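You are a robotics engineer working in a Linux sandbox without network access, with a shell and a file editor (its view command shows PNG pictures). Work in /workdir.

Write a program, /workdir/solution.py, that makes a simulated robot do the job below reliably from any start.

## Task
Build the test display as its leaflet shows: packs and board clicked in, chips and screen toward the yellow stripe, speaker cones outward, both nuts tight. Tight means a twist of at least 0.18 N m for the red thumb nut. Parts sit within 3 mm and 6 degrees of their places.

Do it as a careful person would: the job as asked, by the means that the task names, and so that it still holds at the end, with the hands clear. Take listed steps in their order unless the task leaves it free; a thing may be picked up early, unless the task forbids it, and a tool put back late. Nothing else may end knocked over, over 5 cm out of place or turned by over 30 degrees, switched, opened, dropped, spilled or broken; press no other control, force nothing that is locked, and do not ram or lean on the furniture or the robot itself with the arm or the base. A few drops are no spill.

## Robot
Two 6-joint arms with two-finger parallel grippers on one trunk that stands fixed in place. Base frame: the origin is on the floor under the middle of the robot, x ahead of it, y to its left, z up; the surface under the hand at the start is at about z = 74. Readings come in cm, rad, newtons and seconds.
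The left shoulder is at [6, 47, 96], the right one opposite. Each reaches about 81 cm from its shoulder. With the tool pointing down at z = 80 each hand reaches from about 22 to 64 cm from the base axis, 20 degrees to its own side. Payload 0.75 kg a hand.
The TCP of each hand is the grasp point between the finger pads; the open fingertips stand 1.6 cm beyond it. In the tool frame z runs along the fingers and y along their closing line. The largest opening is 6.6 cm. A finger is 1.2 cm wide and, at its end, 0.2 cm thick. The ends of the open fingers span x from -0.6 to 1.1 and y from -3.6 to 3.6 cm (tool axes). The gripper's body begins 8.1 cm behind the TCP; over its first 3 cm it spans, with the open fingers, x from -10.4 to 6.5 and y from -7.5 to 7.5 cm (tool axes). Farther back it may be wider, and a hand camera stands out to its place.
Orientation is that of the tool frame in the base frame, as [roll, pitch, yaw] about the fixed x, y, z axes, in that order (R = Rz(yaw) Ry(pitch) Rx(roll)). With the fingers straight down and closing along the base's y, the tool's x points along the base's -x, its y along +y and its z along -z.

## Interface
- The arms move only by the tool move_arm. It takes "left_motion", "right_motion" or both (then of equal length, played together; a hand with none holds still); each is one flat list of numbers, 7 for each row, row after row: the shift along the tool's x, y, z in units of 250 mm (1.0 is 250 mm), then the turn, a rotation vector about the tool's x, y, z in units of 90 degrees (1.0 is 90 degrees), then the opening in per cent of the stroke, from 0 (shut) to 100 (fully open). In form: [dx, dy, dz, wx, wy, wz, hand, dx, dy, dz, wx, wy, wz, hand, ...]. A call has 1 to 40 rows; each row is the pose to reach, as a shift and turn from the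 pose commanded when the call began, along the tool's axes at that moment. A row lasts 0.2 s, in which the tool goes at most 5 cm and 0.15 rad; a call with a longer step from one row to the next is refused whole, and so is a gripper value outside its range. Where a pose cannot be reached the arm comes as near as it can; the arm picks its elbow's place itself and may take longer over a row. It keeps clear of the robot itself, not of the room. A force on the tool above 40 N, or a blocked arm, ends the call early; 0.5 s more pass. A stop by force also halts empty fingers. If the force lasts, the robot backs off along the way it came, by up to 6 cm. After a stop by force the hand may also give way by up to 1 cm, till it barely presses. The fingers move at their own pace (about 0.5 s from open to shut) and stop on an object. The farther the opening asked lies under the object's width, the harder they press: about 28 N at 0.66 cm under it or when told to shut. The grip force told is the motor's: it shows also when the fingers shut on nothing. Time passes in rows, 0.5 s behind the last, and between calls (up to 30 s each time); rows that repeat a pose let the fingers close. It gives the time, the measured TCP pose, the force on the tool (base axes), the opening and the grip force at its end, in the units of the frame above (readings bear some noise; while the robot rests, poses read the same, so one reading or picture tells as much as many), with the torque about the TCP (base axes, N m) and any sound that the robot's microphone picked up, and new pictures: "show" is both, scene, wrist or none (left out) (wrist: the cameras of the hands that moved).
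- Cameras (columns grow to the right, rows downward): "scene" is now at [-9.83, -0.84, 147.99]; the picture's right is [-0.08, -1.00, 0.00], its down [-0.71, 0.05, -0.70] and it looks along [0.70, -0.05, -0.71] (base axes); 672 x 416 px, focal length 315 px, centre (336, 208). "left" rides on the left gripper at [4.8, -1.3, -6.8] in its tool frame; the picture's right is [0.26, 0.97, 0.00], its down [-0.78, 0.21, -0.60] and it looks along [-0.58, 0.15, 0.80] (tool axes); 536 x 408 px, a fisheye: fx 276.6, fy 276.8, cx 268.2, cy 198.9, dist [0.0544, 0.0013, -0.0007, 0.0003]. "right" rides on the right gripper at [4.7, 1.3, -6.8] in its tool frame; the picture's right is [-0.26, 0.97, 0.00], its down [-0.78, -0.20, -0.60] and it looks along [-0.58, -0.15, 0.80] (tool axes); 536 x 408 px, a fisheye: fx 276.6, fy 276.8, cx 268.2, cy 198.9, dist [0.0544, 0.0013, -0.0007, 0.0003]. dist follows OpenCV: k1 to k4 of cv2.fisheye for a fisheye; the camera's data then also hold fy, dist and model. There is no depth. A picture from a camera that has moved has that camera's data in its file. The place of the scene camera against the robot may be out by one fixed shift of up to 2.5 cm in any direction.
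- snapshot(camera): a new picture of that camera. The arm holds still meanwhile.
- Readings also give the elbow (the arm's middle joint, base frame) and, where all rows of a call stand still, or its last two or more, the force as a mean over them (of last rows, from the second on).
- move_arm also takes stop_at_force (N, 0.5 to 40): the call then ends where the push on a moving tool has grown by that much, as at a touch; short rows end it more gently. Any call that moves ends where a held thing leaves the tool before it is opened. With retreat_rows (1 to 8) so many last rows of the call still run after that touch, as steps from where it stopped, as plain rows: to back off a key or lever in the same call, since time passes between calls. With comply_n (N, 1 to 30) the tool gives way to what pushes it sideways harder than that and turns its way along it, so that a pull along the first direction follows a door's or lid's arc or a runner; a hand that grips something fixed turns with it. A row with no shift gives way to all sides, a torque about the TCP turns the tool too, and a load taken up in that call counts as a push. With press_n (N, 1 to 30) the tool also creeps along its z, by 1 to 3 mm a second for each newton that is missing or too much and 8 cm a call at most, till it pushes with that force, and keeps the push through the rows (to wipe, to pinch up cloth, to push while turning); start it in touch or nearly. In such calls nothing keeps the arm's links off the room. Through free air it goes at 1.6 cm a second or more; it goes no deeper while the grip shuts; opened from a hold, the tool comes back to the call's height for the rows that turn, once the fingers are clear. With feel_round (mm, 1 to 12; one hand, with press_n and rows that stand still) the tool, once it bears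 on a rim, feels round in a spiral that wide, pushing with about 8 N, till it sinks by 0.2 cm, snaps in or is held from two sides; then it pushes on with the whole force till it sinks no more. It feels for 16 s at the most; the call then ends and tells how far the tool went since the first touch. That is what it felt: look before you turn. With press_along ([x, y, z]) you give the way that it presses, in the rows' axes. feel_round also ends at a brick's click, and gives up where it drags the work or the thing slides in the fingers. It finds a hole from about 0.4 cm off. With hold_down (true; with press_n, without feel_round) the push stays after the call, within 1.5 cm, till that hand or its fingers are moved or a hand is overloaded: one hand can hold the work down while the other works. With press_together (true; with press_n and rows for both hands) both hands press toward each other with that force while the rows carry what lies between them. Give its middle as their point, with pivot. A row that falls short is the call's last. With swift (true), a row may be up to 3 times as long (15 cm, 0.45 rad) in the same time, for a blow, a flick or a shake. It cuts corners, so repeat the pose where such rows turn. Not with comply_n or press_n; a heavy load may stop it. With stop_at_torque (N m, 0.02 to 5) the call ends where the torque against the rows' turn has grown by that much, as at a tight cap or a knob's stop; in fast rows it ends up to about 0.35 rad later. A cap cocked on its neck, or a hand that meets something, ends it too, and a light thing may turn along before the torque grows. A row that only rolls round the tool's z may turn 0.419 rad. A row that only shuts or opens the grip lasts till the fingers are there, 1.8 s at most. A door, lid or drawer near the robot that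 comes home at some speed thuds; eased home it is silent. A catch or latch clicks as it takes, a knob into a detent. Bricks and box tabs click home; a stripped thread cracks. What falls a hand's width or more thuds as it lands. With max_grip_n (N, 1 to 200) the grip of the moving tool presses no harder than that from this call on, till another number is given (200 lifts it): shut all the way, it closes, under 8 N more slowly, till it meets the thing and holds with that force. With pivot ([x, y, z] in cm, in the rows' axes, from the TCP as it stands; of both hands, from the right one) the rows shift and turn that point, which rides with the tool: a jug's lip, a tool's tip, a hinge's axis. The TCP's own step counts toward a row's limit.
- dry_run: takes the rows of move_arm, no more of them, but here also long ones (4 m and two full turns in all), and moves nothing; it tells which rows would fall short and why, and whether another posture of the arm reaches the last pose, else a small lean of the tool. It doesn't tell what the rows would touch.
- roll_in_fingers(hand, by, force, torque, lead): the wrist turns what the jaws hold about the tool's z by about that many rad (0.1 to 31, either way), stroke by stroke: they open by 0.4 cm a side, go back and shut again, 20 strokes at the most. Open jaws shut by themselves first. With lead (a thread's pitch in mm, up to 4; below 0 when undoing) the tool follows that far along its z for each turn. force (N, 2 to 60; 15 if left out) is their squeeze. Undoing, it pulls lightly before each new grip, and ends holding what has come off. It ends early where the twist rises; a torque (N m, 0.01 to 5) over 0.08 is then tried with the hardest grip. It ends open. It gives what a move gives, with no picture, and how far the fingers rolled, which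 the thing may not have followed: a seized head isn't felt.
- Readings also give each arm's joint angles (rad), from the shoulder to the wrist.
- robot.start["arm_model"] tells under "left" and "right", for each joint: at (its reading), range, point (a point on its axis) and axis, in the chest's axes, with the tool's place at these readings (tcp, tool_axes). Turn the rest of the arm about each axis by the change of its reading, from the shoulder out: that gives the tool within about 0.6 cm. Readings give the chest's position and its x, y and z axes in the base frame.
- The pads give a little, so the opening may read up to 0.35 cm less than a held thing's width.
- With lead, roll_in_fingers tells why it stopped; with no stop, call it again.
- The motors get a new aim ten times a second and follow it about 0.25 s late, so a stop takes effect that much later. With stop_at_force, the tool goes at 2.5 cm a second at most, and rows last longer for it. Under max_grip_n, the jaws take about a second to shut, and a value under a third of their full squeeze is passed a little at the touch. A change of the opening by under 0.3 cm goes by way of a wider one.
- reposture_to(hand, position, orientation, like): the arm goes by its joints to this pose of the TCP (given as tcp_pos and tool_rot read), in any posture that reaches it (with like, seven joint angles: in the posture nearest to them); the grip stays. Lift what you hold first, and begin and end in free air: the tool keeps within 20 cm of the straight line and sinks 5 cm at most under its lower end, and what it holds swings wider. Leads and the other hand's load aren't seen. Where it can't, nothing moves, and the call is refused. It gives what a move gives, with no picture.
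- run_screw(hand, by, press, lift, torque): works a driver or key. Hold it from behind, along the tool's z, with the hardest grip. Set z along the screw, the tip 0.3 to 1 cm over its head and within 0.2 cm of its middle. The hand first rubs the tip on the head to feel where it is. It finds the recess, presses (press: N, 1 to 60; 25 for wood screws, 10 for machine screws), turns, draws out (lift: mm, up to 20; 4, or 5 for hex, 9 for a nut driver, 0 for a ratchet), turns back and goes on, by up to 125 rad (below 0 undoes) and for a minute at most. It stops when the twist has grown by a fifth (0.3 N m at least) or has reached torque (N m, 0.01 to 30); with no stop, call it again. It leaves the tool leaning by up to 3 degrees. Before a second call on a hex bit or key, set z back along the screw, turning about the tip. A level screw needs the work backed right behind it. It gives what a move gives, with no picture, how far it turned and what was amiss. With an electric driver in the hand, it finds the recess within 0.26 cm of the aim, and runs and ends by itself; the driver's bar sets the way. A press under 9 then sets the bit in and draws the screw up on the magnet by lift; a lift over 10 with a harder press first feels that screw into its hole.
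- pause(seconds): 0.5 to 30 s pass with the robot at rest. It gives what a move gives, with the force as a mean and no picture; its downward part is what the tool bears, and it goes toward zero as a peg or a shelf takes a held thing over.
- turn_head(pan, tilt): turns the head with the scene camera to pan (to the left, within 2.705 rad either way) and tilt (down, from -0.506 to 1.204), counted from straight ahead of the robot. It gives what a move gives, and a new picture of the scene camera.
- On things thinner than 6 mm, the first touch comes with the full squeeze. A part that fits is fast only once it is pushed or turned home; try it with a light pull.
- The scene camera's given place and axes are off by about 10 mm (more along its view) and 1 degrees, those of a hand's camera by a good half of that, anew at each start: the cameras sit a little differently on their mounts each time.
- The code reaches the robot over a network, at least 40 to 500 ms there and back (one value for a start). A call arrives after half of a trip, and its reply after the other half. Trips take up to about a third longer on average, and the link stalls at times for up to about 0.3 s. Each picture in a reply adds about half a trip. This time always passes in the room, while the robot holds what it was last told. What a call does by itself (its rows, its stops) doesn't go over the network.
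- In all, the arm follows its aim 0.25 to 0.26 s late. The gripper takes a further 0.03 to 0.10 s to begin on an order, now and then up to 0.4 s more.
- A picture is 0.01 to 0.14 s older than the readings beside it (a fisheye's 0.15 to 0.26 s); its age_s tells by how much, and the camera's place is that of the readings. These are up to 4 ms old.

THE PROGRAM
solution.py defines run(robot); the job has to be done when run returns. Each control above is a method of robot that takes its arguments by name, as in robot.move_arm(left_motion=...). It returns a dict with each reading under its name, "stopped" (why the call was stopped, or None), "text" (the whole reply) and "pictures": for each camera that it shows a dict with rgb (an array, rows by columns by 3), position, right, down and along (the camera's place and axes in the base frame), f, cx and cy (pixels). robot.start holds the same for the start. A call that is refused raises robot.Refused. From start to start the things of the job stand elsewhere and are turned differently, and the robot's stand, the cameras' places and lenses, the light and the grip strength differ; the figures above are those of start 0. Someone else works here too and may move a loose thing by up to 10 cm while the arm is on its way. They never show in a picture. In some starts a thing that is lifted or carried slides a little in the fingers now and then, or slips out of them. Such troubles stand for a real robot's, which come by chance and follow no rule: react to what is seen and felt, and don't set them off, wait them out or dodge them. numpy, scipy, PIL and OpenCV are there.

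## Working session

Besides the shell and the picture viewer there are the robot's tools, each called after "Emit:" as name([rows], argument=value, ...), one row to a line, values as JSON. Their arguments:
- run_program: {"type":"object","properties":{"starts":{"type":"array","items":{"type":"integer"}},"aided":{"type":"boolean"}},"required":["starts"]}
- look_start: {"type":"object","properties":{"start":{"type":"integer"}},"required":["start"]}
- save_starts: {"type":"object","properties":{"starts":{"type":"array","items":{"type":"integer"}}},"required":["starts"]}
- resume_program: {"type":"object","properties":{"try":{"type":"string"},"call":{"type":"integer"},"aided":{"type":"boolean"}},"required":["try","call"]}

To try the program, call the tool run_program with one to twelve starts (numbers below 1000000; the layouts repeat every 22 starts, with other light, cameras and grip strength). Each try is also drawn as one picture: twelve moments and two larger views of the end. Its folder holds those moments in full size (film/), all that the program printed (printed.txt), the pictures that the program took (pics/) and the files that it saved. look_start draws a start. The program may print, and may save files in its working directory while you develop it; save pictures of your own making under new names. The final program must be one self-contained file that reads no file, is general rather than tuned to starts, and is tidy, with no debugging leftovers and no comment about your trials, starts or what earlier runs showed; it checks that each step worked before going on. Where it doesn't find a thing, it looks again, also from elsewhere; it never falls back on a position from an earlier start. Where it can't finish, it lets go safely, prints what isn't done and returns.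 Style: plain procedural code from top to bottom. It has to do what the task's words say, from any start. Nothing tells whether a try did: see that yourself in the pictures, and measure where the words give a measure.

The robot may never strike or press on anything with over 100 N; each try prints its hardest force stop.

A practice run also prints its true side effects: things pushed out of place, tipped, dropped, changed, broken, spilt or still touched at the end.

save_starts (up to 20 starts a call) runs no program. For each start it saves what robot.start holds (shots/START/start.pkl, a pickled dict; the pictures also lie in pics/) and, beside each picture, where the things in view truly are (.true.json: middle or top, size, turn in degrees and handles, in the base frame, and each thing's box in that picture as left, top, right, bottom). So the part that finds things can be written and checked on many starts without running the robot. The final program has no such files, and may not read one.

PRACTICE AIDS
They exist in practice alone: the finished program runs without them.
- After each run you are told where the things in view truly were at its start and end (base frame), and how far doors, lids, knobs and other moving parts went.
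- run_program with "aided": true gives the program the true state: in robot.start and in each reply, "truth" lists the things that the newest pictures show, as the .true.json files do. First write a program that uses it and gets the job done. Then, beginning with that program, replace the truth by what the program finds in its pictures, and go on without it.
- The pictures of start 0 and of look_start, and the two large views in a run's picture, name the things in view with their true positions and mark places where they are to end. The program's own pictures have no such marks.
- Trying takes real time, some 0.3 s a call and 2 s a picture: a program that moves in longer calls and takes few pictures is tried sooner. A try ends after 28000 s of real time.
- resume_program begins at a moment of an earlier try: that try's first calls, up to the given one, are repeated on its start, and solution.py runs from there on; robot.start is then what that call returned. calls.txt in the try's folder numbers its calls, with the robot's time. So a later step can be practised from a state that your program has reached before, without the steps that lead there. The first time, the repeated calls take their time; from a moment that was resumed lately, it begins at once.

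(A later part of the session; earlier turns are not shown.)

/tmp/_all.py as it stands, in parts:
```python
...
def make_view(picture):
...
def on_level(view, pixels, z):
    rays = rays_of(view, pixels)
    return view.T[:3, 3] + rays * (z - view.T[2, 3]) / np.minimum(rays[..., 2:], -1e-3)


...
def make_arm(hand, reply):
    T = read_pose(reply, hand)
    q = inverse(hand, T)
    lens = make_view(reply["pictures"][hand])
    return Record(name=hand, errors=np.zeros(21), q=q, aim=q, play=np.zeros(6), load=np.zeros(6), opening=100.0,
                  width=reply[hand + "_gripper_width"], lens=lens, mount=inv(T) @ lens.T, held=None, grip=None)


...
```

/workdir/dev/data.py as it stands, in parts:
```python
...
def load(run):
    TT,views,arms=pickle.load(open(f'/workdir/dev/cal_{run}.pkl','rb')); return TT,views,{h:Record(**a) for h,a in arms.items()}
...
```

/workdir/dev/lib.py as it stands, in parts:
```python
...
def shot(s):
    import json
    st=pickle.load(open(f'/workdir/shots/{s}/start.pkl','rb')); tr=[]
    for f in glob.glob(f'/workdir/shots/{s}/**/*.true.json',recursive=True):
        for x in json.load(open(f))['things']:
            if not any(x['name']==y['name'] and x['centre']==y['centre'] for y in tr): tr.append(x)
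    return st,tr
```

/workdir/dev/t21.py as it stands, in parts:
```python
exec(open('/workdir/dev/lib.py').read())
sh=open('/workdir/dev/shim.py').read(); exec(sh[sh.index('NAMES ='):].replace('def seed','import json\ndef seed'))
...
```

```bash
cd /workdir; cat fv.py; awk '$1>=455 && $1<=486' runs/012_start36/trace.txt | cut -c1-150; python3 fv.py 012_start36 3 1.0 0 471 473 476 | tail -3
```

```text
#!/usr/bin/env python3
"""fv.py RUN cols scale crop(0|px) sel...   sel = call number or glob on the fit's name; -n no marks"""
import sys,glob,pickle,cv2,numpy as np,os
args=[a for a in sys.argv[1:] if a!='-n']; marks='-n' not in sys.argv
run,cols,scale,crop=args[0],int(args[1]),float(args[2]),int(args[3]); ims=[]
for sel in args[4:]:
    if ':' in sel: run,sel=sel.split(':')
    d0=sorted(glob.glob(f'/workdir/runs/{run}*'))[0] if not os.path.isdir(f'/workdir/runs/{run}') else f'/workdir/runs/{run}'
    if sel[0]=='p': files=sorted(glob.glob(f'{d0}/fits/pic_{int(sel[1:]):04d}_*'))
    else:
        n,_,k=sel.partition('_'); files=sorted(glob.glob(f'{d0}/fits/{int(n):04d}_*{k}*.pkl' if n.isdigit() else f'{d0}/fits/[0-9]*{sel}*.pkl'))
        if n.isdigit(): files=files[-1:]
    for f in files:
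        d=pickle.load(open(f,'rb')); p=d if 'rgb' in d else pickle.load(open(d['pic'],'rb'))
        im=cv2.resize((255*(p['rgb']/255)**.75).astype(np.uint8)[...,::-1],None,fx=scale,fy=scale,interpolation=cv2.INTER_CUBIC if scale>=1 else cv2.INTER_AREA)
        if marks:
            for px,q in zip(d.get('px',[]),d.get('q',[])): cv2.circle(im,tuple(int(x) for x in np.rint(((px+.5)*scale-.5)*16)),int(16*.4*min(scale,2.2)),(0,255,0) if q>.4 else (255,0,255),-1,cv2.LINE_AA,4)
        if crop: im=cv2.getRectSubPix(im,(crop,crop),tuple(float(round(x*scale)) for x in d.get('centre',(268,150))))
        if p.get('dist') is not None: im=cv2.rotate(im,cv2.ROTATE_180)
        l=os.path.basename(d0)[4:].replace('start','s')+' '+os.path.basename(f)[:-4]+(' %.2f %d'%(d['score'],d['count']) if 'score' in d else '')
        cv2.putText(im,l,(4,14),0,.45,(0,0,0),3); cv2.putText(im,l,(4,14),0,.45,(0,255,255),1); ims.append(im)
h=max(i.shape[0] for i in ims); w=max(i.shape[1] for i in ims)
ims=[cv2.copyMakeBorder(i,0,h-i.shape[0],0,w-i.shape[1],0) for i in ims]
while len(ims)%cols: ims.append(ims[0]*0)
cv2.imwrite('/workdir/v/m.png',np.vstack([np.hstack(ims[i:i+cols]) for i in range(0,len(ims),cols)])); print(len(ims),'tiles')
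455 805s measure base left 0.64 834 [0.85 0.31 -0.25 0.03 0.04 0.29] 
455 805s measure board left 0.30 212 [1.32 0.61 -1.04 -0.31 2.52 -1.02] UNSEEN
455 805s RELEASED True [0.07 0.03 0.50 0.27 1.23 0.09] base [35.3 6.30] -0.19
455 805s CHECKPOINT driver board real 1306 cpu 48 rss ['191640']
455 805s plan post 8.09 [('right', 0, 2.0, 0.0, 0.0), ('left', 0, 2.0, 0.0, 0)]
455 805s plan post 8.07 [('right', 0, 2.0, 0.0, 0.0), ('left', 0, 2.0, 0.0, 0)]
455 805s plan post 8.36 [('right', 14, 2.0, 0.0, 0.0), ('left', 0, 2.0, 0.0, 0)]
455 805s plan post 8.11 [('right', 0, 2.0, 0.0, 0.0), ('left', 0, 2.0, 0.0, 0)]
455 805s MOVE back left post post right 0 False
458 816s measure post right 0.69 156 [2.25 -1.03 0.10 -0.23 -0.05 -4.67] 
460 820s measure post right 0.41 130 [0.38 0.84 -0.23 0.24 -0.12 1.14] 
461 822s settle 0 [1.63 -1.12 0.02] [0.09 0.15 -0.07]
462 823s settle 1 [0.52 0.78 1.01] [0.13 0.07 -0.24]
463 825s settle 0 [-1.63 -0.51 -1.76] [-0.00 0.26 0.40]
464 826s settle 1 [0.47 -0.07 0.15] [0.05 -0.34 -0.07]
465 828s gripped 1.94 [-0.84 0.36 -0.56 -0.08 -0.28 0.00]
466 829s lifted 1.94
469 842s settle 0 [-2.77 0.27 1.67] [-0.31 0.18 0.32]
471 842s measure base left 0.38 477 [4.02 -1.85 2.82 0.11 -0.56 -0.06] UNSEEN
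471 842s measure base right 0.71 1336 [-0.39 -0.47 0.95 0.07 0.43 0.01] 
471 842s measure post left 0.27 87 [-0.04 -0.37 -1.15 -0.23 -0.04 -0.06] UNSEEN
471 842s settle 0 [-2.81 -0.20 2.55] [-0.25 0.28 0.30]
473 842s measure base left 0.37 475 [3.96 -1.79 3.05 0.07 -0.59 -0.06] UNSEEN
473 842s measure base right 0.71 1331 [-0.29 0.15 0.41 0.01 0.33 0.04] 
473 842s measure post left 0.25 87 [0.35 -1.73 -0.54 -1.15 -0.20 -0.05] UNSEEN
474 846s settle 0 [-2.84 0.49 3.85] [-0.11 0.26 0.25]
476 846s measure base left 0.45 493 [0.47 -0.76 2.73 0.03 -0.24 -0.07] 
476 846s measure base right 0.70 1331 [-0.08 0.15 -0.00 -0.05 0.25 0.07] 
476 846s measure post left 0.29 83 [-0.27 1.42 -1.61 0.92 0.20 -0.01] UNSEEN
476 846s TROUBLE the post is not seen in the hand
479 861s settle 0 [-0.38 -1.50 -22.6] [-0.42 0.05 0.38]
480 862s settle 1 [1.46 -0.38 -2.27] [0.17 -0.81 -0.11]
481 864s settle 2 [1.12 -0.57 -2.28] [0.06 -0.69 -0.10]
483 867s set down [10.3 1.35 11.8] [0.91 -1.91 -0.14]
485 871s heard: thud, thud
485 871s FIND AGAIN post
3 tiles
```

```bash
cd /workdir; cat src/d_vision.py
```

```text
# ----------------------------------------------------------------------------------------------
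# Pictures, and fitting the shapes' edges to them
# ----------------------------------------------------------------------------------------------
OPPONENT = np.float32([[0.5, 1.0, 0.5], [0.9, -1.0, 0.5], [0.2, 0.0, -1.0]])  # brightness, red, yellow
OPPONENT[:, 1:] *= 1.5
WHITENESS = 1.6


def make_view(picture):
    T = pose(picture["position"], np.column_stack([picture["right"], picture["down"], picture["along"]]))
    U, _, V = np.linalg.svd(T[:3, :3])
    T[:3, :3] = U @ V
    rgb = np.asarray(picture["rgb"], np.float32)
    return Record(T=T, rgb=rgb, light=cv2.GaussianBlur((rgb / 255) ** 2.2, (0, 0), 0.6), slopes={},
                  focal=np.array([picture["f"], picture.get("fy", picture["f"])]),
                  centre=np.array([picture["cx"], picture["cy"]]) - 0.5, dist=picture.get("dist"),
                  hands=[], table=thing("table", TABLE, np.eye(4)))


def bend(view, angle):
    a2, k = angle * angle, view.dist
    return angle * (1 + a2 * (k[0] + a2 * (k[1] + a2 * (k[2] + a2 * k[3]))))


def project(view, points):
    local = (np.asarray(points, float) - view.T[:3, 3]) @ view.T[:3, :3]
    if view.dist is None:
        return local[..., :2] / np.maximum(local[..., 2:], 1e-3) * view.focal + view.centre
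    r = np.maximum(np.linalg.norm(local[..., :2], axis=-1, keepdims=True), 1e-9)
    return local[..., :2] / r * bend(view, np.minimum(np.arctan2(r, local[..., 2:]), 1.7)) * view.focal + view.centre


def rays_of(view, pixels):
    xy = (np.asarray(pixels, float) - view.centre) / view.focal
    r = np.maximum(np.linalg.norm(xy, axis=-1, keepdims=True), 1e-9)
    angle = np.arctan(r) if view.dist is None else r
    if view.dist is not None:
        for _ in range(6):
            angle = angle * r / bend(view, angle)
    return np.concatenate([xy / r * np.sin(angle), np.cos(angle)], -1) @ view.T[:3, :3].T


def on_level(view, pixels, z):
    rays = rays_of(view, pixels)
    return view.T[:3, 3] + rays * (z - view.T[2, 3]) / np.minimum(rays[..., 2:], -1e-3)


def in_picture(view, pixels, margin=4):
    height, width = view.rgb.shape[:2]
    inside = (pixels.min(-1) > margin) & (pixels[..., 0] < width - margin) & (pixels[..., 1] < height - margin)
    return inside & (np.linalg.norm(pixels - view.centre, axis=-1) < (1e4 if view.dist is None else 315))


def pixel_values(image, pixels):
    flat = pixels.reshape(-1, 2).astype(np.float32)
    flat = np.vstack([flat, np.zeros((-len(flat) % 512, 2), np.float32)]).reshape(-1, 512, 2)
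    values = cv2.remap(image, flat, None, cv2.INTER_LINEAR, borderMode=cv2.BORDER_REPLICATE)
    return values.reshape(flat.shape[0] * 512, -1)[:pixels.size // 2].reshape(*pixels.shape[:-1], -1)


def pixel_shifts(view, points):
    """How each point's pixel moves as the point moves: N x 2 x 3."""
    here = project(view, points)
    return here, np.stack([(project(view, points + e * 1e-3) - here) * 1e3 for e in np.eye(3)], -1)


def lit(colour, normal):
    return colour * (0.66 + 0.34 * np.maximum(normal[:, 2:], 0) + 0.12 * np.minimum(normal[:, 2:], 0))


def edge_marks(view, wanted, others, spacing=4.0):
    """Points on the visible edges of the wanted things, with the step in colour expected across each."""
    eye, parts = view.T[:3, 3], []
    for index, item in enumerate(wanted):
        edges = item.shape.edges
        sight = apply(inv(item.T), eye) - edges[:, :3]
        first, second = (sight * edges[:, 6:9]).sum(1) > 0, (sight * edges[:, 9:]).sum(1) > 0
        edges = edges[(first != second) | (first & ((edges[:, 6:9] * edges[:, 9:]).sum(1) < 0.8))]
        ends = project(view, apply(item.T, edges[:, :6].reshape(-1, 2, 3)))
        length = np.minimum(np.linalg.norm(ends[:, 1] - ends[:, 0], axis=1), 600) / spacing
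        count = np.floor(length + (np.arange(len(edges)) * 0.618) % 1).astype(int)
        which = np.repeat(np.arange(len(edges)), count)
        share = (np.arange(len(which)) - np.repeat(np.cumsum(count) - count, count) + 0.5) / count[which]
        along = edges[which, 3:6] - edges[which, :3]
        local = edges[which, :3] + along * share[:, None]
        parts.append((np.full(len(which), index), local, apply(item.T, local), unit(along) @ item.T[:3, :3].T))
    owner, local, points, along = (np.concatenate(p) for p in zip(*parts))
    pixels, shifts = pixel_shifts(view, points)
    keep = in_picture(view, pixels)
    owner, local, points, along, pixels, shifts = (a[keep] for a in (owner, local, points, along, pixels, shifts))
    across = unit(np.einsum("nij,nj->ni", shifts, along))[:, ::-1] * [1, -1]
    sides = np.array([-0.5, 0.5, -1.8, 1.8])[:, None, None]
    distance, hit, colour, normal = cast(eye, rays_of(view, pixels + sides * across).reshape(-1, 3), wanted + others)
    shade = (lit(colour, normal) @ OPPONENT).reshape(4, -1, 3)
    level = shade[..., 0].mean(0) / WHITENESS + 30
    distance, hit, normal = distance.reshape(4, -1), hit.reshape(4, -1), normal.reshape(4, -1, 3)
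    behind = distance - np.linalg.norm(points - eye, axis=1)
    seen = ((hit[:2] == owner) & (np.abs(behind[:2]) < 0.3)).any(0) & (behind[:2].min(0) > -0.4)
    seen &= ~((hit[2:] != owner) & (behind[2:] < -0.6)).any(0)
    step = (shade[1] + shade[3] - shade[0] - shade[2]) / 2 / level[:, None]
    size = np.linalg.norm(step, axis=1)
    crease = ((normal[0] * normal[1]).sum(1) < 0.8) | (np.abs(behind[0] - behind[1]) > 1.0)
    sure = (np.linalg.norm(shade[1] - shade[0], axis=1) > 0.2 * level) & (size > 0.2)
    keep = seen & (sure | crease)
    weight = np.where(sure, np.clip(size * 1.6, 0.5, 1.0), 0.35)
    return Record(owner=owner[keep], local=local[keep], across=across[keep], step=unit(step[keep]), sure=sure[keep],
                  weight=weight[keep])


def strength(slope, step, sure):
    """How well a slope in colour (last axis) tells of the expected edge, from 0 to 1."""
    size = np.sqrt((slope * slope).sum(-1)) + 1e-6
    agreed = np.maximum((slope * step).sum(-1), 0)
    value = np.where(sure, agreed * agreed / size, size)
    return value, value * value / (value * value + 0.05 ** 2)


def slope_image(view, blur):
    if blur not in view.slopes:
        image = cv2.GaussianBlur(view.rgb @ OPPONENT, (0, 0), blur)
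        level = (image[..., :1] / WHITENESS + 25) / (blur / 1.3)
        view.slopes[blur] = np.concatenate([np.gradient(image, axis=1) / level, np.gradient(image, axis=0) / level],
                                           2).reshape(-1, 6)
    return view.slopes[blur]


def freedom(slide, twist, axes=None):
    """How far a pose may be off: one column for each way, shifts in cm and turns in degrees about the axes."""
    axes = np.eye(3) if axes is None else axes[:3, :3]
    columns = np.kron(np.eye(2), axes) * np.r_[np.broadcast_to(slide, 3), np.broadcast_to(twist, 3) * DEG]
    return columns[:, np.abs(columns).sum(0) > 0]


def mark_points(wanted, marks):
    frames = np.array([item.T for item in wanted])[marks.owner]
    return np.einsum("nij,nj->ni", frames[:, :3, :3], marks.local) + frames[:, :3, 3]


def some_marks(marks, count):
    return np.unique(np.linspace(0, len(marks.owner) - 1, count).astype(int))


def edge_score(view, pixels, marks, pick, blur):
    """How well the picked marks lie on edges, for each of many sets of their pixels."""
    height, width = view.rgb.shape[:2]
    spots = np.rint(pixels).astype(int)
    slopes = slope_image(view, blur)[np.clip(spots[..., 1], 0, height - 1) * width + np.clip(spots[..., 0], 0, width - 1)]
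    across = marks.across[pick].astype(np.float32)
    slope = slopes[..., :3] * across[:, :1] + slopes[..., 3:] * across[:, 1:]
    return strength(slope * 0.6, marks.step[pick].astype(np.float32), marks.sure[pick])[1] @ marks.weight[pick] / marks.weight[pick].sum()


def sweep(view, wanted, others, shifts, blur):
    """How well the things would fit the picture at each of the shifts."""
    marks = edge_marks(view, wanted, others)
    if len(marks.owner) < 8:
        return np.zeros(len(shifts))
    pick = some_marks(marks, 140)
    return edge_score(view, project(view, mark_points(wanted, marks)[pick] + shifts[:, None]), marks, pick, blur)


def hunt(view, pixels, motion, marks, count):
    """Searches the likely values for the few that lay the marks on edges."""
    pick = some_marks(marks, 260)
    pixels, motion, weight = pixels[pick], motion[pick], marks.weight[pick] / marks.weight[pick].sum()
    rows = np.einsum("ni,nik->nk", marks.across[pick], motion)
    power, ways = np.linalg.eigh(rows.T @ (rows * weight[:, None]))
    power = np.sqrt(np.maximum(power, 1e-9))
    dice = np.random.default_rng(0)

    def rate(values, blur):
        spots = pixels + (values @ motion.reshape(-1, len(power)).T).reshape(len(values), -1, 2)
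        return edge_score(view, spots, marks, pick, blur) - 0.006 * (values * values).sum(1)

    tries = int(np.clip(np.prod(np.maximum(power / 1.2, 1)) * 3, 100, 2500))
    values = np.vstack([np.zeros(len(power)), (dice.normal(size=(tries, len(power))) * 1.2 * (power > 1.2)) @ ways.T])
    for blur, keep, reach in ((3.0, 6 * count, 3.0), (3.0, 4 * count, 2.0), (2.0, 3 * count, 1.5), (2.0, count, 0.0)):
        order = np.argsort(-np.concatenate([rate(v, blur) for v in np.array_split(values, len(values) // 300 + 1)]))
        places, best = values[order] @ ways * power, []
        free = np.ones(len(order), bool)
        while len(best) < keep and free.any():
            best.append(np.argmax(free))
            free &= np.linalg.norm(places - places[best[-1]], axis=1) > 3.0
        values = values[order[best]]
        if reach:
            jitter = dice.normal(size=(20, len(values), len(power))) * np.minimum(0.6 * reach / power, 0.5) @ ways.T
            values = np.vstack([values, (values + jitter).reshape(-1, len(power))])
    return values


def snap(view, pixels, motion, marks, values, reaches):
    """Moves the values till the marks lie on the nearest fitting edges; also gives each mark's quality."""
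    offsets = np.arange(-7, 7.1, 0.5)
    along = marks.across[:, ::-1] * [1, -1]
    line = pixels[:, None] + offsets[:, None] * marks.across[:, None]
    light = sum(pixel_values(view.light, line + k * along[:, None]) for k in (-1.2, 0, 1.2)) / 3
    profile = 255 * light ** 0.4545 @ OPPONENT
    slope = profile[:, 2:] - profile[:, :-2]
    level = (profile[:, 2:, 0] + profile[:, :-2, 0]) / 2 / WHITENESS + 25
    value, _ = strength(255 * (light[:, 2:] - light[:, :-2]) @ OPPONENT, marks.step[:, None], marks.sure[:, None])
    _, score = strength(slope / level[..., None], marks.step[:, None], marks.sure[:, None])
    before, here, after = value[:, :-2], value[:, 1:-1], value[:, 2:]
    score = score[:, 1:-1] * ((here >= before) & (here > after))
    spots = offsets[2:-2] + 0.25 * np.clip((after - before) / np.maximum(2 * here - before - after, 1e-6), -1, 1)
    rows, change = np.einsum("ni,nik->nk", marks.across, motion), np.zeros(len(values))
    for reach in reaches:
        pull = score * np.exp(-0.5 * ((spots - (rows @ change)[:, None]) / reach) ** 2)
        best = pull.argmax(1)[:, None]
        weight = np.take_along_axis(pull, best, 1)[:, 0] * marks.weight / max(reach, 1.0) ** 2
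        information = rows.T @ (rows * weight[:, None]) + np.eye(len(values))
        change = np.linalg.solve(information, rows.T @ (weight * np.take_along_axis(spots, best, 1)[:, 0]) - values)
    quality = (score * np.exp(-0.5 * (spots - (rows @ change)[:, None]) ** 2)).max(1)
    return values + change, quality, information


def fit(view, wanted, others, ways, pivot, riders=(), search=4):
    """Moves the wanted things and their riders together, turning about the pivot, till their edges lie on the picture's."""
    starts = [(item, item.T) for item in [*wanted, *riders]]

    def displace(values):
        step = ways @ values
        for item, T in starts:
            item.T = pose(pivot + step[:3], rot(step[3:])) @ pose(-pivot) @ T

    def motion():
        points = mark_points(wanted, marks)
        pixels, shifts = pixel_shifts(view, points)
        return pixels, np.concatenate([shifts, np.cross((points - pivot)[:, None], shifts)], 2) @ ways

    values = np.zeros(ways.shape[1])
    nothing = Record(score=0.0, count=0.0, values=values, spread=np.eye(len(values)))
    marks, rated = edge_marks(view, wanted, others), []
    if len(marks.owner) < 8:
        return nothing
    for values in hunt(view, *motion(), marks, search):
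        for reaches in ((3, 3, 2, 2), (2, 1.5, 1, 1)):
            displace(values)
            values, quality, _ = snap(view, *motion(), marks, values, reaches)
        rated.append((np.average(quality, weights=marks.weight) - 0.004 * values @ values, values))
    values = max(rated, key=lambda r: r[0])[1]
    for reaches in ((2.5, 2, 1.5, 1), (1.2, 1, 0.8, 0.8)):
        displace(values)
        marks = edge_marks(view, wanted, others, 3.0)
        if len(marks.owner) < 8:
            return nothing
        values, quality, information = snap(view, *motion(), marks, values, reaches)
    displace(values)
    return Record(score=float(np.average(quality, weights=marks.weight)), count=float(marks.weight.sum()), values=values,
                  spread=np.linalg.inv(information), marks=marks, quality=quality)
```

View /workdir/v/m.png

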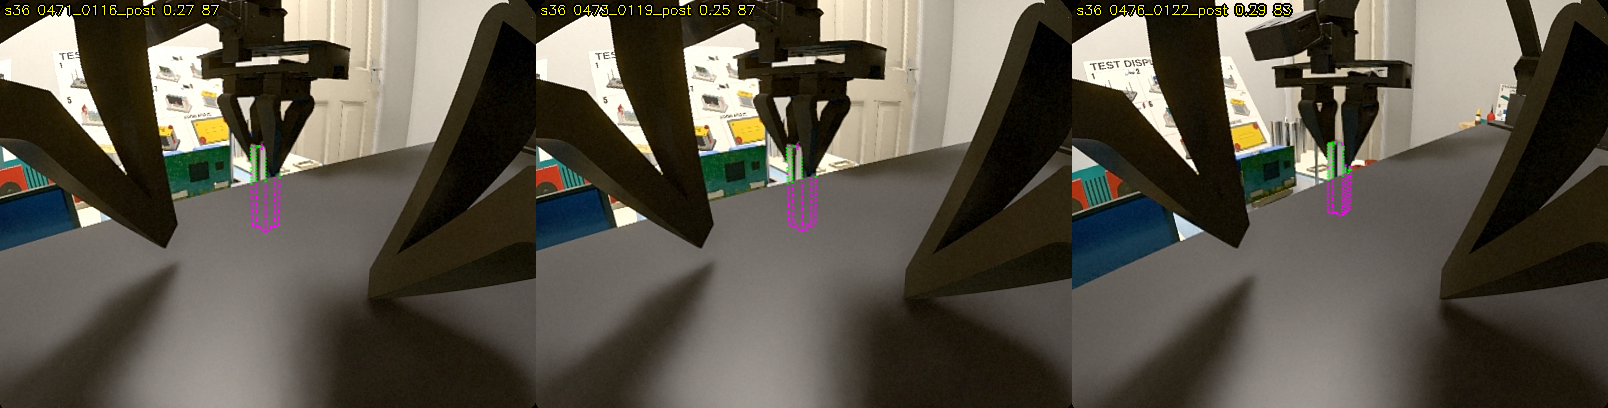

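```bash
cd /workdir; python3 -c "
import pickle,glob,numpy as np
np.set_printoptions(precision=2,suppress=True)
for f in sorted(glob.glob('runs/012_start36/fits/047[136]_*post.pkl')):
    d=pickle.load(open(f,'rb')); print(f,d['T'],d['wanted'][0][1][:3,3])
"; ls runs/012_start36 runs/012_start36/film | head -40; grep -A14 "^#469 " runs/012_start36/log.txt | cut -c1-300
```

```text
runs/012_start36/fits/0471_0116_post.pkl [[ 0.59  0.35  0.73  4.75]
 [ 0.81 -0.25 -0.53 17.67]
 [-0.    0.9  -0.43 89.42]
 [ 0.    0.    0.    1.  ]] [25.71  2.57 75.14]
runs/012_start36/fits/0473_0119_post.pkl [[ 0.59  0.35  0.73  4.75]
 [ 0.81 -0.25 -0.53 17.67]
 [-0.    0.9  -0.43 89.42]
 [ 0.    0.    0.    1.  ]] [25.76  2.42 75.16]
runs/012_start36/fits/0476_0122_post.pkl [[ 0.78  0.26  0.56  6.35]
 [ 0.62 -0.33 -0.71 26.78]
 [-0.    0.91 -0.42 89.73]
 [ 0.    0.    0.    1.  ]] [25.69  2.67 74.95]
runs/012_start36:
calls.txt
film
film.png
fits
log.txt
pics
printed.txt
solution.py
state_0036.pkl
state_0144.pkl
state_0355.pkl
state_0455.pkl
trace.txt

runs/012_start36/film:
00_0s.png
01_43s.png
02_93s.png
03_140s.png
04_202s.png
05_283s.png
06_392s.png
07_544s.png
08_748s.png
09_881s.png
10_948s.png
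11_1014s.png
#469 move_arm {} rows=[5]
clock: 842.5
left_tcp_pos: [8.72, 13.45, 85.69]
left_tool_rot: [3.084, 0.45, 2.313]
left_ft_force: [0.4, -1.5, 3.8]
left_torque: [0.19, -0.1, 0.18]
left_gripper_width: 6.6
left_grip_force: 0.1
left_joint angles: [1.712, 0.059, 0.0, 2.33, -0.695, 0.618, 1.442]
left_elbow: [4.91, 39.31, 125.6]
right_tcp_pos: [25.12, 2.13, 82.54]
right_tool_rot: [-3.073, -0.047, -1.374]
right_ft_force: [1.0, 2.3, 3.3]
right_torque: [-0.24, 0.01, 0.0]
right_gripper_width: 1.94
```

View /workdir/runs/012_start36/film/08_748s.png

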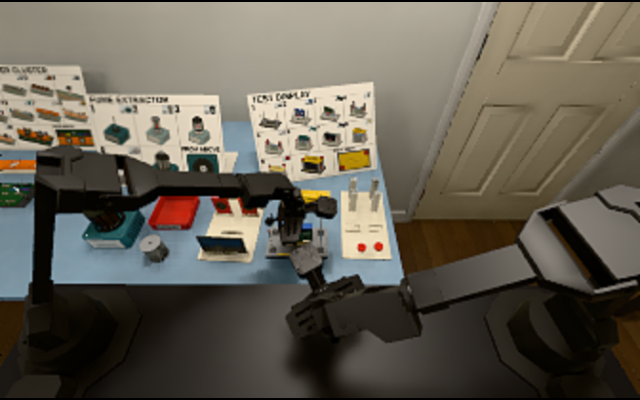

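View /workdir/runs/012_start36/film.png

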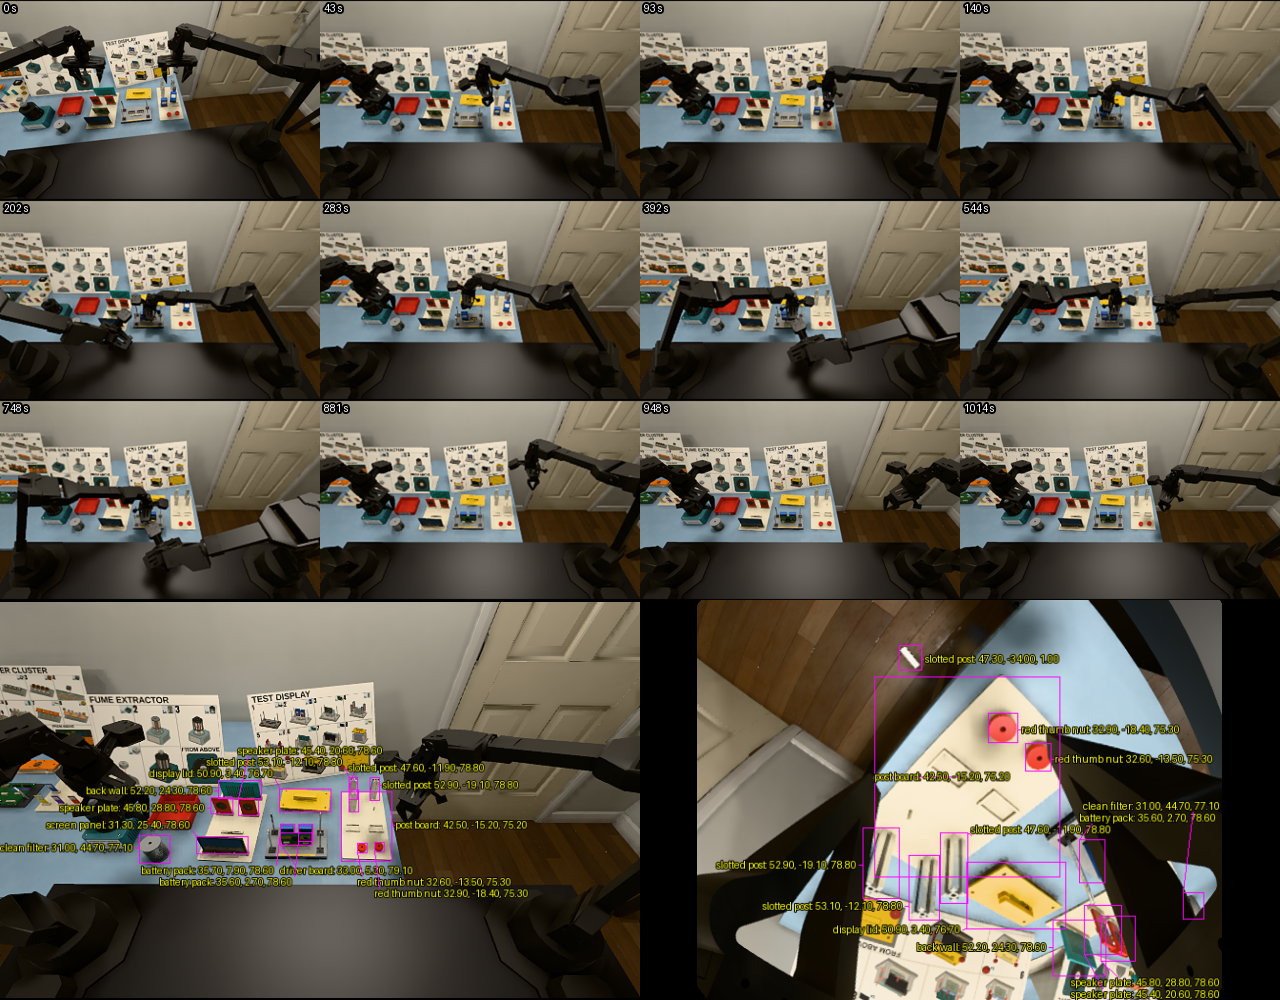

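```bash
cd /workdir; cat dev/lib.py; cat > dev/t23.py <<'E'
exec(open('/workdir/dev/lib.py').read())
import glob
# deck edge from a low fisheye view and from the scene camera
def edge(view, cols, rows, sign):
    g=cv2.GaussianBlur(view.rgb.sum(2),(0,0),1.0); out=[]
    for c in cols:
        col=np.gradient(g[:,c])[rows[0]:rows[1]]*sign; out.append((c,rows[0]+col.argmax()))
    return np.array(out,float)
d=pickle.load(open(glob.glob('/workdir/runs/012_start36/fits/0476_*post.pkl')[0],'rb'))
v=make_view(pickle.load(open(d['pic'],'rb'))); v.T=d['T']
px=np.array([(535-(1340-1072),407-170),(535-(1420-1072),407-135),(535-(1460-1072),407-121),(535-(1120-1072),407-282),(535-(1280-1072),407-196)],float)
for z in (82.5,83,83.3,84): print(z,on_level(v,px,z)[:,:2].round(1).tolist())
for s in (0,1,2,3,5):
    st=pickle.load(open(f'/workdir/shots/{s}/start.pkl','rb')); v=make_view(st['pictures']['scene'])
    px=edge(v,(150,220,290),(225,340),-1); print(s,px[:,1],[on_level(v,px,z)[:,0].round(1).tolist() for z in (83.3,)])
E
python3 dev/t23.py
```

```text
import sys,glob,pickle,time,os
os.environ.setdefault('OPENBLAS_NUM_THREADS','1')
import numpy as np
np.set_printoptions(precision=2,suppress=True,linewidth=200)
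_src=''.join(open(f).read() for f in sorted(glob.glob('/workdir/src/[a-z]_*.py')))
open('/tmp/_all.py','w').write(_src)
exec(compile(_src,'/tmp/_all.py','exec'))
def trace(*a): print(*a)
def overlay(view,wanted,others,scale=2,crop=None,gamma=.75,res=None,flip=True,spacing=3.):
    im=(255*(view.rgb/255)**gamma).astype(np.uint8)[...,::-1]
    im=cv2.resize(im,None,fx=scale,fy=scale,interpolation=cv2.INTER_CUBIC)
    m=res.marks if res is not None and hasattr(res,'marks') else edge_marks(view,wanted,others,spacing)
    if len(m.owner):
        F=np.array([i.T for i in wanted])[m.owner]; P=np.einsum('nij,nj->ni',F[:,:3,:3],m.local)+F[:,:3,3]
        px=(project(view,P)+.5)*scale-.5
        for i,p in enumerate(px):
            c=(0,255,0) if res is None or not hasattr(res,'quality') or res.quality[i]>.4 else (255,0,255)
            cv2.circle(im,tuple(int(x) for x in np.rint(p*16)),int(16*.4*min(scale,2.5)) ,c,-1,cv2.LINE_AA,4)
    if crop is not None:
        c,(w,h)=crop; c=(project(view,np.array(c))*scale)
        im=cv2.getRectSubPix(im,(w,h),(float(round(c[0])),float(round(c[1]))))
    return cv2.rotate(im,cv2.ROTATE_180) if flip and view.dist is not None else im
def tile(ims,cols,out='/workdir/v/m.png',labels=None):
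    h=max(i.shape[0] for i in ims); w=max(i.shape[1] for i in ims)
    ims=[cv2.copyMakeBorder(i,0,h-i.shape[0],0,w-i.shape[1],0) for i in ims]
    if labels:
        for im,l in zip(ims,labels):
            cv2.putText(im,str(l),(4,14),0,.45,(0,0,0),3); cv2.putText(im,str(l),(4,14),0,.45,(0,255,255),1)
    while len(ims)%cols: ims.append(ims[0]*0)
    cv2.imwrite(out,np.vstack([np.hstack(ims[i:i+cols]) for i in range(0,len(ims),cols)]))
def rectify(view,T,us,vs,res=40):
    # plane x,y of T
    U,V=np.meshgrid(np.arange(us[0],us[1],1/res),np.arange(vs[0],vs[1],1/res))
    P=apply(T,np.stack([U,V,0*U],-1))
    return cv2.remap(view.rgb,project(view,P).astype(np.float32),None,cv2.INTER_CUBIC)
def shot(s):
    import json
    st=pickle.load(open(f'/workdir/shots/{s}/start.pkl','rb')); tr=[]
    for f in glob.glob(f'/workdir/shots/{s}/**/*.true.json',recursive=True):
        for x in json.load(open(f))['things']:
            if not any(x['name']==y['name'] and x['centre']==y['centre'] for y in tr): tr.append(x)
    return st,tr
82.5 [[21.0, 8.3], [23.2, -15.0], [24.8, -46.1], [18.8, 27.0], [20.5, 15.6]]
83 [[20.0, 9.6], [22.0, -12.1], [23.6, -41.0], [18.0, 26.9], [19.5, 16.4]]
83.3 [[19.3, 10.4], [21.3, -10.4], [22.8, -38.0], [17.5, 26.9], [18.9, 16.9]]
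84 [[17.9, 12.2], [19.7, -6.3], [21.0, -31.0], [16.2, 26.9], [17.6, 17.9]]
0 [333. 265. 273.] [[20.3, 36.2, 32.6]]
1 [312. 261. 312.] [[19.3, 32.3, 19.3]]
2 [333. 254. 290.] [[20.5, 37.2, 20.1]]
3 [322. 320. 244.] [[19.7, 19.8, 40.8]]
5 [264. 273. 237.] [[16.9, 17.7, 32.0]]
```

```bash
cd /workdir; cat src/j_find.py
```

```text
# ----------------------------------------------------------------------------------------------
# Finding things
# ----------------------------------------------------------------------------------------------
TINTS = {"pack": BLUE, "nut": RED}


def overview(job, attempt):
    """A picture of the scene camera with the arms out of the way."""
    for arm in job.arms.values():
        park(job, arm)
    pan, tilt = ((0.0, 0.85), (0.25, 0.75), (-0.25, 0.95))[attempt % 3]
    view = make_view(order(job, "turn_head", pan=pan, tilt=tilt)["pictures"]["scene"])
    view.T = pose(job.scene_shift) @ view.T
    return view


def search_table(job, view, group, known):
    """Puts a flat thing, with what stands in it, where it fits the scene picture best; gives the fit's score."""
    level, rated, best = group[0].T[2, 3], [], (0.0, group[0].T)
    for y in (-30, 0, 30):
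        grid = np.array(list(itertools.product(np.arange(-22, 22.1), np.arange(-15, 15), [0])))
        centre = np.array([43, y, level])
        grid = grid[[all(box_distance(apply(inv(t.T), [centre + p]) * [1, 1, 0], t.shape) > 3 for t in known) for p in grid]]
        for yaw in np.arange(0, 360, 9) * DEG if len(grid) else ():
            carry_along(group, pose(centre, rot(EZ * yaw)))
            scores = sweep(view, group, [view.table], grid, 2.0)
            rated.append((scores.max(), pose(centre + grid[scores.argmax()], rot(EZ * yaw))))
    for _, T in sorted(rated, key=lambda r: -r[0])[:8]:
        carry_along(group, T)
        score = fit(view, group, known + [view.table], freedom([0.7, 0.7, 0], [0, 0, 4]), T[:3, 3]).score
        best = max(best, (score, group[0].T), key=lambda r: r[0])
    carry_along(group, best[1])
    trace("scene", group[0].name, best[0], best[1][:2, 3], heading(best[1]) / DEG)
    return best[0]


def tint_map(view, colour):
    """From -1 to 1 for each pixel: how surely it is of the packs' blue or the nuts' red, glare or not."""
    r, g, b = np.moveaxis(view.light, 2, 0)
    if colour == BLUE:
        return np.clip((np.minimum(b - 2.1 * g + 1.1 * r, b - r) / (b + 0.02) - 0.21) / 0.08, -1, 1)
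    return np.clip((np.minimum(r - 3 * g + 2 * b, r - b) / (r + 0.03) - 0.3) / 0.2, -1, 1)


def evidence(job, view, colour):
    """For each pixel: what speaks for the colour, for a dark and for a pale face, and how far known things are."""
    height, width = view.rgb.shape[:2]
    pixels = np.stack(np.meshgrid(np.arange(0.5, width, 2), np.arange(0.5, height, 2)), -1).reshape(-1, 2)
    depth, _, known, _ = cast(view.T[:3, 3], rays_of(view, pixels), in_the_way(job, view, []))
    depth, taken = (cv2.resize(np.float32(a).reshape(height // 2, -1), (width, height), interpolation=cv2.INTER_NEAREST)
                    for a in (depth * in_picture(view, pixels, 1), (known == colour).all(1)))
    tint = tint_map(view, colour)
    bright = view.light.max(2)
    pale = np.clip(bright / np.percentile(view.light, 85) / 0.3, 0, 2) - 1
    hole = 1 - bright / (cv2.morphologyEx(bright, cv2.MORPH_CLOSE, np.ones((9, 9))) + 0.01)
    other = np.maximum(tint_map(view, RED if colour == BLUE else BLUE), 0)
    faces = [np.minimum(tint, 1 - cv2.dilate(taken, np.ones((5, 5)))),
             np.minimum(-tint, -pale) if colour == BLUE else 8 * hole * (tint > 0), np.minimum(-tint, pale * 0.5)]
    return Record(view=view, faces=np.float32(faces * (1 - other)).reshape(3, -1), depth=depth.ravel())


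@functools.cache
def skin_of(kind):
    """Points spread over a part, about its middle: their normals, areas and faces (coloured, dark or pale)."""
    form, pieces = SHAPES[kind], []
    spacing = form.radius / 9
    for way in np.vstack([np.eye(3), -np.eye(3)]):
        spans = [np.linspace(-h, h, 2 * int(2 * h / spacing) + 3)[1::2] * (w == 0) for h, w in zip(form.high - form.middle, way)]
        rays = unit(np.unique(list(itertools.product(*spans)), axis=0) - way * 900)
        distance, owner, colour, normal = cast(form.middle + way * 900, rays, [thing(kind, form, np.eye(4))])
        keep = (owner == 0) & (normal @ way > np.abs(normal).max(1) - 1e-3)
        area = (form.high - form.low)[way == 0].prod() / len(rays)
        face = np.where((colour == TINTS[kind]).all(1), 0, np.where(colour.max(1) < 100, 1, 2))
        pieces.append([a[keep] for a in (way * 900 + rays * distance[:, None], normal * area / np.maximum(normal @ way, 0.5)[:, None], face)])
    return [np.concatenate(p) for p in zip(*pieces)]


def look_up(clue, points):
    """The pixel of each point, and whether it is in plain view."""
    height, width = clue.view.rgb.shape[:2]
    pixels = np.rint(project(clue.view, points)).astype(int)
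    index = np.clip(pixels[..., 1], 0, height - 1) * width + np.clip(pixels[..., 0], 0, width - 1)
    return index, np.linalg.norm(points - clue.view.T[:3, 3], axis=-1) < clue.depth[index] + 0.4


def likeness(clues, kind, places, turns):
    """For each pose of a part's middle: the area that shows as it should less the area that doesn't, and both together."""
    local, normals, faces = skin_of(kind)
    points, normals = places[:, None] + local @ turns.transpose(0, 2, 1), normals @ turns.transpose(0, 2, 1)
    score = whole = 0
    for clue in clues:
        index, free = look_up(clue, points)
        area = np.maximum((normals * unit(clue.view.T[:3, 3] - points)).sum(2), 0) * free
        score, whole = score + (area * clue.faces[faces, index]).sum(1), whole + area.sum(1)
    low = points[..., 2].min(1) - TABLE_TOP
    return score - whole * (np.maximum(-low, 0) + np.maximum(low - 1.3, 0)) * 0.3, whole


def resting_turns(kind):
    tips = [EY * tip for tip in range(0, 91, 15)] + [EX * 90] * (kind == "pack")
    return np.array([rot(EZ * yaw * DEG) @ rot(tip * DEG) for tip in tips for yaw in range(0, 360, 15)])


def search_loose(job, views, kind, around, reach):
    """The part of this kind that best explains the patches of its colour in all the views, or None."""
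    clues, dice = [evidence(job, view, TINTS[kind]) for view in views], np.random.default_rng(0)
    steps = np.arange(-reach, reach, 0.5)
    spots = np.array(list(itertools.product(steps + around[0], steps + around[1], TABLE_TOP + np.arange(0.8, 4.5, 0.6))))
    votes = np.array([clue.faces[0, index] * free for clue in clues for index, free in [look_up(clue, spots)]])
    spots = spots[(votes.sum(0) > 1.5) & (votes.min(0) > -0.5) & (spots[:, 0] < job.back + 2)]
    if not len(spots):
        return None
    turns = dice.choice(resting_turns(kind), 4000)
    places = dice.choice(spots, 4000) * [1, 1, 0] + dice.normal(size=(4000, 3)) * 0.3
    places[:, 2] += TABLE_TOP + 0.5 - (skin_of(kind)[0] @ turns[:, 2].T).min(0)
    scores = np.concatenate([likeness(clues, kind, p, R)[0] for p, R in zip(np.split(places, 10), np.split(turns, 10))])
    for keep, size in [(60, 1.0)] * 3 + [(25, 0.6)] * 4 + [(10, 0.35)] * 4 + [(3, 0.15)] * 4:
        best, rows = np.argsort(-scores)[:keep], np.arange(keep)
        jitter = dice.normal(size=(400 // keep, keep, 6)) * dice.random((400 // keep, keep, 1)) * size * np.repeat([0.5, 0.25], 3)
        jitter[0] = 0
        places = (places[best] + jitter[..., :3]).reshape(-1, 3)
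        turns = Rotation.from_rotvec(jitter[..., 3:].reshape(-1, 3)).as_matrix() @ np.tile(turns[best], (400 // keep, 1, 1))
        scores, whole = likeness(clues, kind, places, turns)
        best = scores.reshape(-1, keep).argmax(0) * keep + rows
        places, turns, scores, whole = places[best], turns[best], scores[best], whole[best]
    best = scores.argmax()
    part = thing(kind, SHAPES[kind], pose(places[best], turns[best]) @ pose(-SHAPES[kind].middle))
    trace("loose", kind, scores[best] / whole[best], whole[best], places[best], lean(part.T) / DEG, heading(part.T) / DEG)
    return stand_up(part) if scores[best] > 0.3 * whole[best] and whole[best] > 1.5 * part.shape.radius ** 2 else None


def stand_up(part):
    """A part that seems to stand nearly upright stands upright, most likely on the table or the tray."""
    if lean(part.T) < (20 if part.name == "nut" else 10) * DEG:
        part.T = pose(middle(part), rot(EZ * heading(part.T))) @ pose(-part.shape.middle)
        level = min((TABLE_TOP, TABLE_TOP + STOCK_LEVEL), key=lambda z: abs(z - part.T[2, 3]))
        if abs(level - part.T[2, 3]) < 0.3:
            part.T[2, 3] = level
    return part


def find_loose(job, kinds, around):
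    """Looks for the packs and nuts that are missing, near a place and then farther off; tells whether all are found."""
    def missing(kind):
        return sum(t.name == kind for t in job.things) < 2

    for offset in ((0, 0), (-7, 0), (0, 12), (0, -12), (-8, 24), (-8, -24), (10, 0)):
        target, views = np.r_[around[:2] + offset, TABLE_TOP + 1], []
        arm = nearest_arm(job, target)
        park(job, other_arm(job, arm))
        for distance, swing, dip in ((31, -45, 55), (29, -10, 40), (29, 0, 72), (31, 35, 50)):
            if look_from(job, arm, target, distance, swing, dip):
                views.append(take_view(job, arm))
        for kind in kinds:
            while missing(kind) and len(views) > 1 and (part := search_loose(job, views, kind, target, 18)):
                job.things.append(part)
        if not any(missing(kind) for kind in kinds):
            return True
    return False


def inspect(job, item, slide, twist):
    """Measures a flat thing with what stands in it, or an upright part, from near by; tells whether it was seen."""
    arm = nearest_arm(job, middle(item))
    park(job, other_arm(job, arm))
    if item is job.base:
        jostle_base(job, slide, twist)
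    else:
        attend(job, item, freedom([slide, slide, 0.05], [0.2, 0.2, twist]))
    return any(look_from(job, arm, middle(item), 31, swing, dip) and measure(job, take_view(job, arm), item, 0.35)
               for swing, dip in ((0, 55), (-35, 45), (30, 65)))


def bare_spots(job, view):
    """The places in front of the base where the picture shows nothing but table."""
    def colours(points):
        return np.log(pixel_values(view.light, project(view, points)) + 0.01)

    near = colours(apply(job.base.T, [(-6.5, y, 0) for y in range(-7, 8)]))
    ring = np.array([(r * np.cos(a), r * np.sin(a), 0) for r in (1.2, 2.6) for a in np.arange(8) * np.pi / 4])
    spots = [job.base.T[:3, 3] + (-10.6, y, 0) for y in range(-12, 13, 4)]
    changes = [colours(spot + ring) - np.median(near, 0) for spot in spots]
    return [spot for spot, change in zip(spots, changes) if np.abs(change).max() < 0.9 and np.ptp(change, axis=1).max() < 0.35]


def survey(job):
    """Finds the kit and learns the errors of both arms; tells whether that worked."""
    for attempt in range(3):
        view, job.things, scores = overview(job, attempt), [], []
        for name, level in (("base", 0), ("rack", 0), ("tray", 0), ("lid", LID_LEVEL)):
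            carrier = thing(name, SHAPES[name], shift(z=TABLE_TOP + level))
            group = [carrier] + [thing(part, SHAPES[part], carrier.T @ shift(x, y, STOCK_LEVEL), carrier) for part, x, y in STOCK.get(name, [])]
            scores.append(search_table(job, view, group, job.things))
            job.things += group
        job.base, rack, tray, lid = (t for t in job.things if t.home is None)
        job.back, job.spots = job.base.T[0, 3] + 22, bare_spots(job, view)
        trace("spots", np.array(job.spots))
        jostle_base(job, 1.5, 2.0)
        if min(scores) > 0.3 and all(park(job, other_arm(job, arm)) or calibrate(job, arm) for arm in job.arms.values()):
            job.back = job.base.T[0, 3] + 22
            if all(inspect(job, item, 0.9, 3.0) for item in (tray, lid, rack)):
                return find_loose(job, ("pack", "nut"), middle(tray)) or any(t.name == "pack" for t in job.things)
    return False


def find_again(job, item):
    """Looks for a thing that is not where it was thought to be; tells whether it is found."""
    trace("FIND AGAIN", item.name)
    if item.name in TINTS:
        job.things, job.part = [t for t in job.things if t is not item], None
        return find_loose(job, [item.name], middle(item))
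    if inspect(job, item, 0.8, 6.0):
        return True
    group = group_of(job, item.home or item)
    for attempt in range(3):
        view = overview(job, attempt)
        others = [t for t in job.things if not among(t, group) and t.name not in TINTS and not holder_of(job, t)]
        if search_table(job, view, group, others) > 0.3 and inspect(job, group[0], 0.9, 3.0):
            return True
    return False
```

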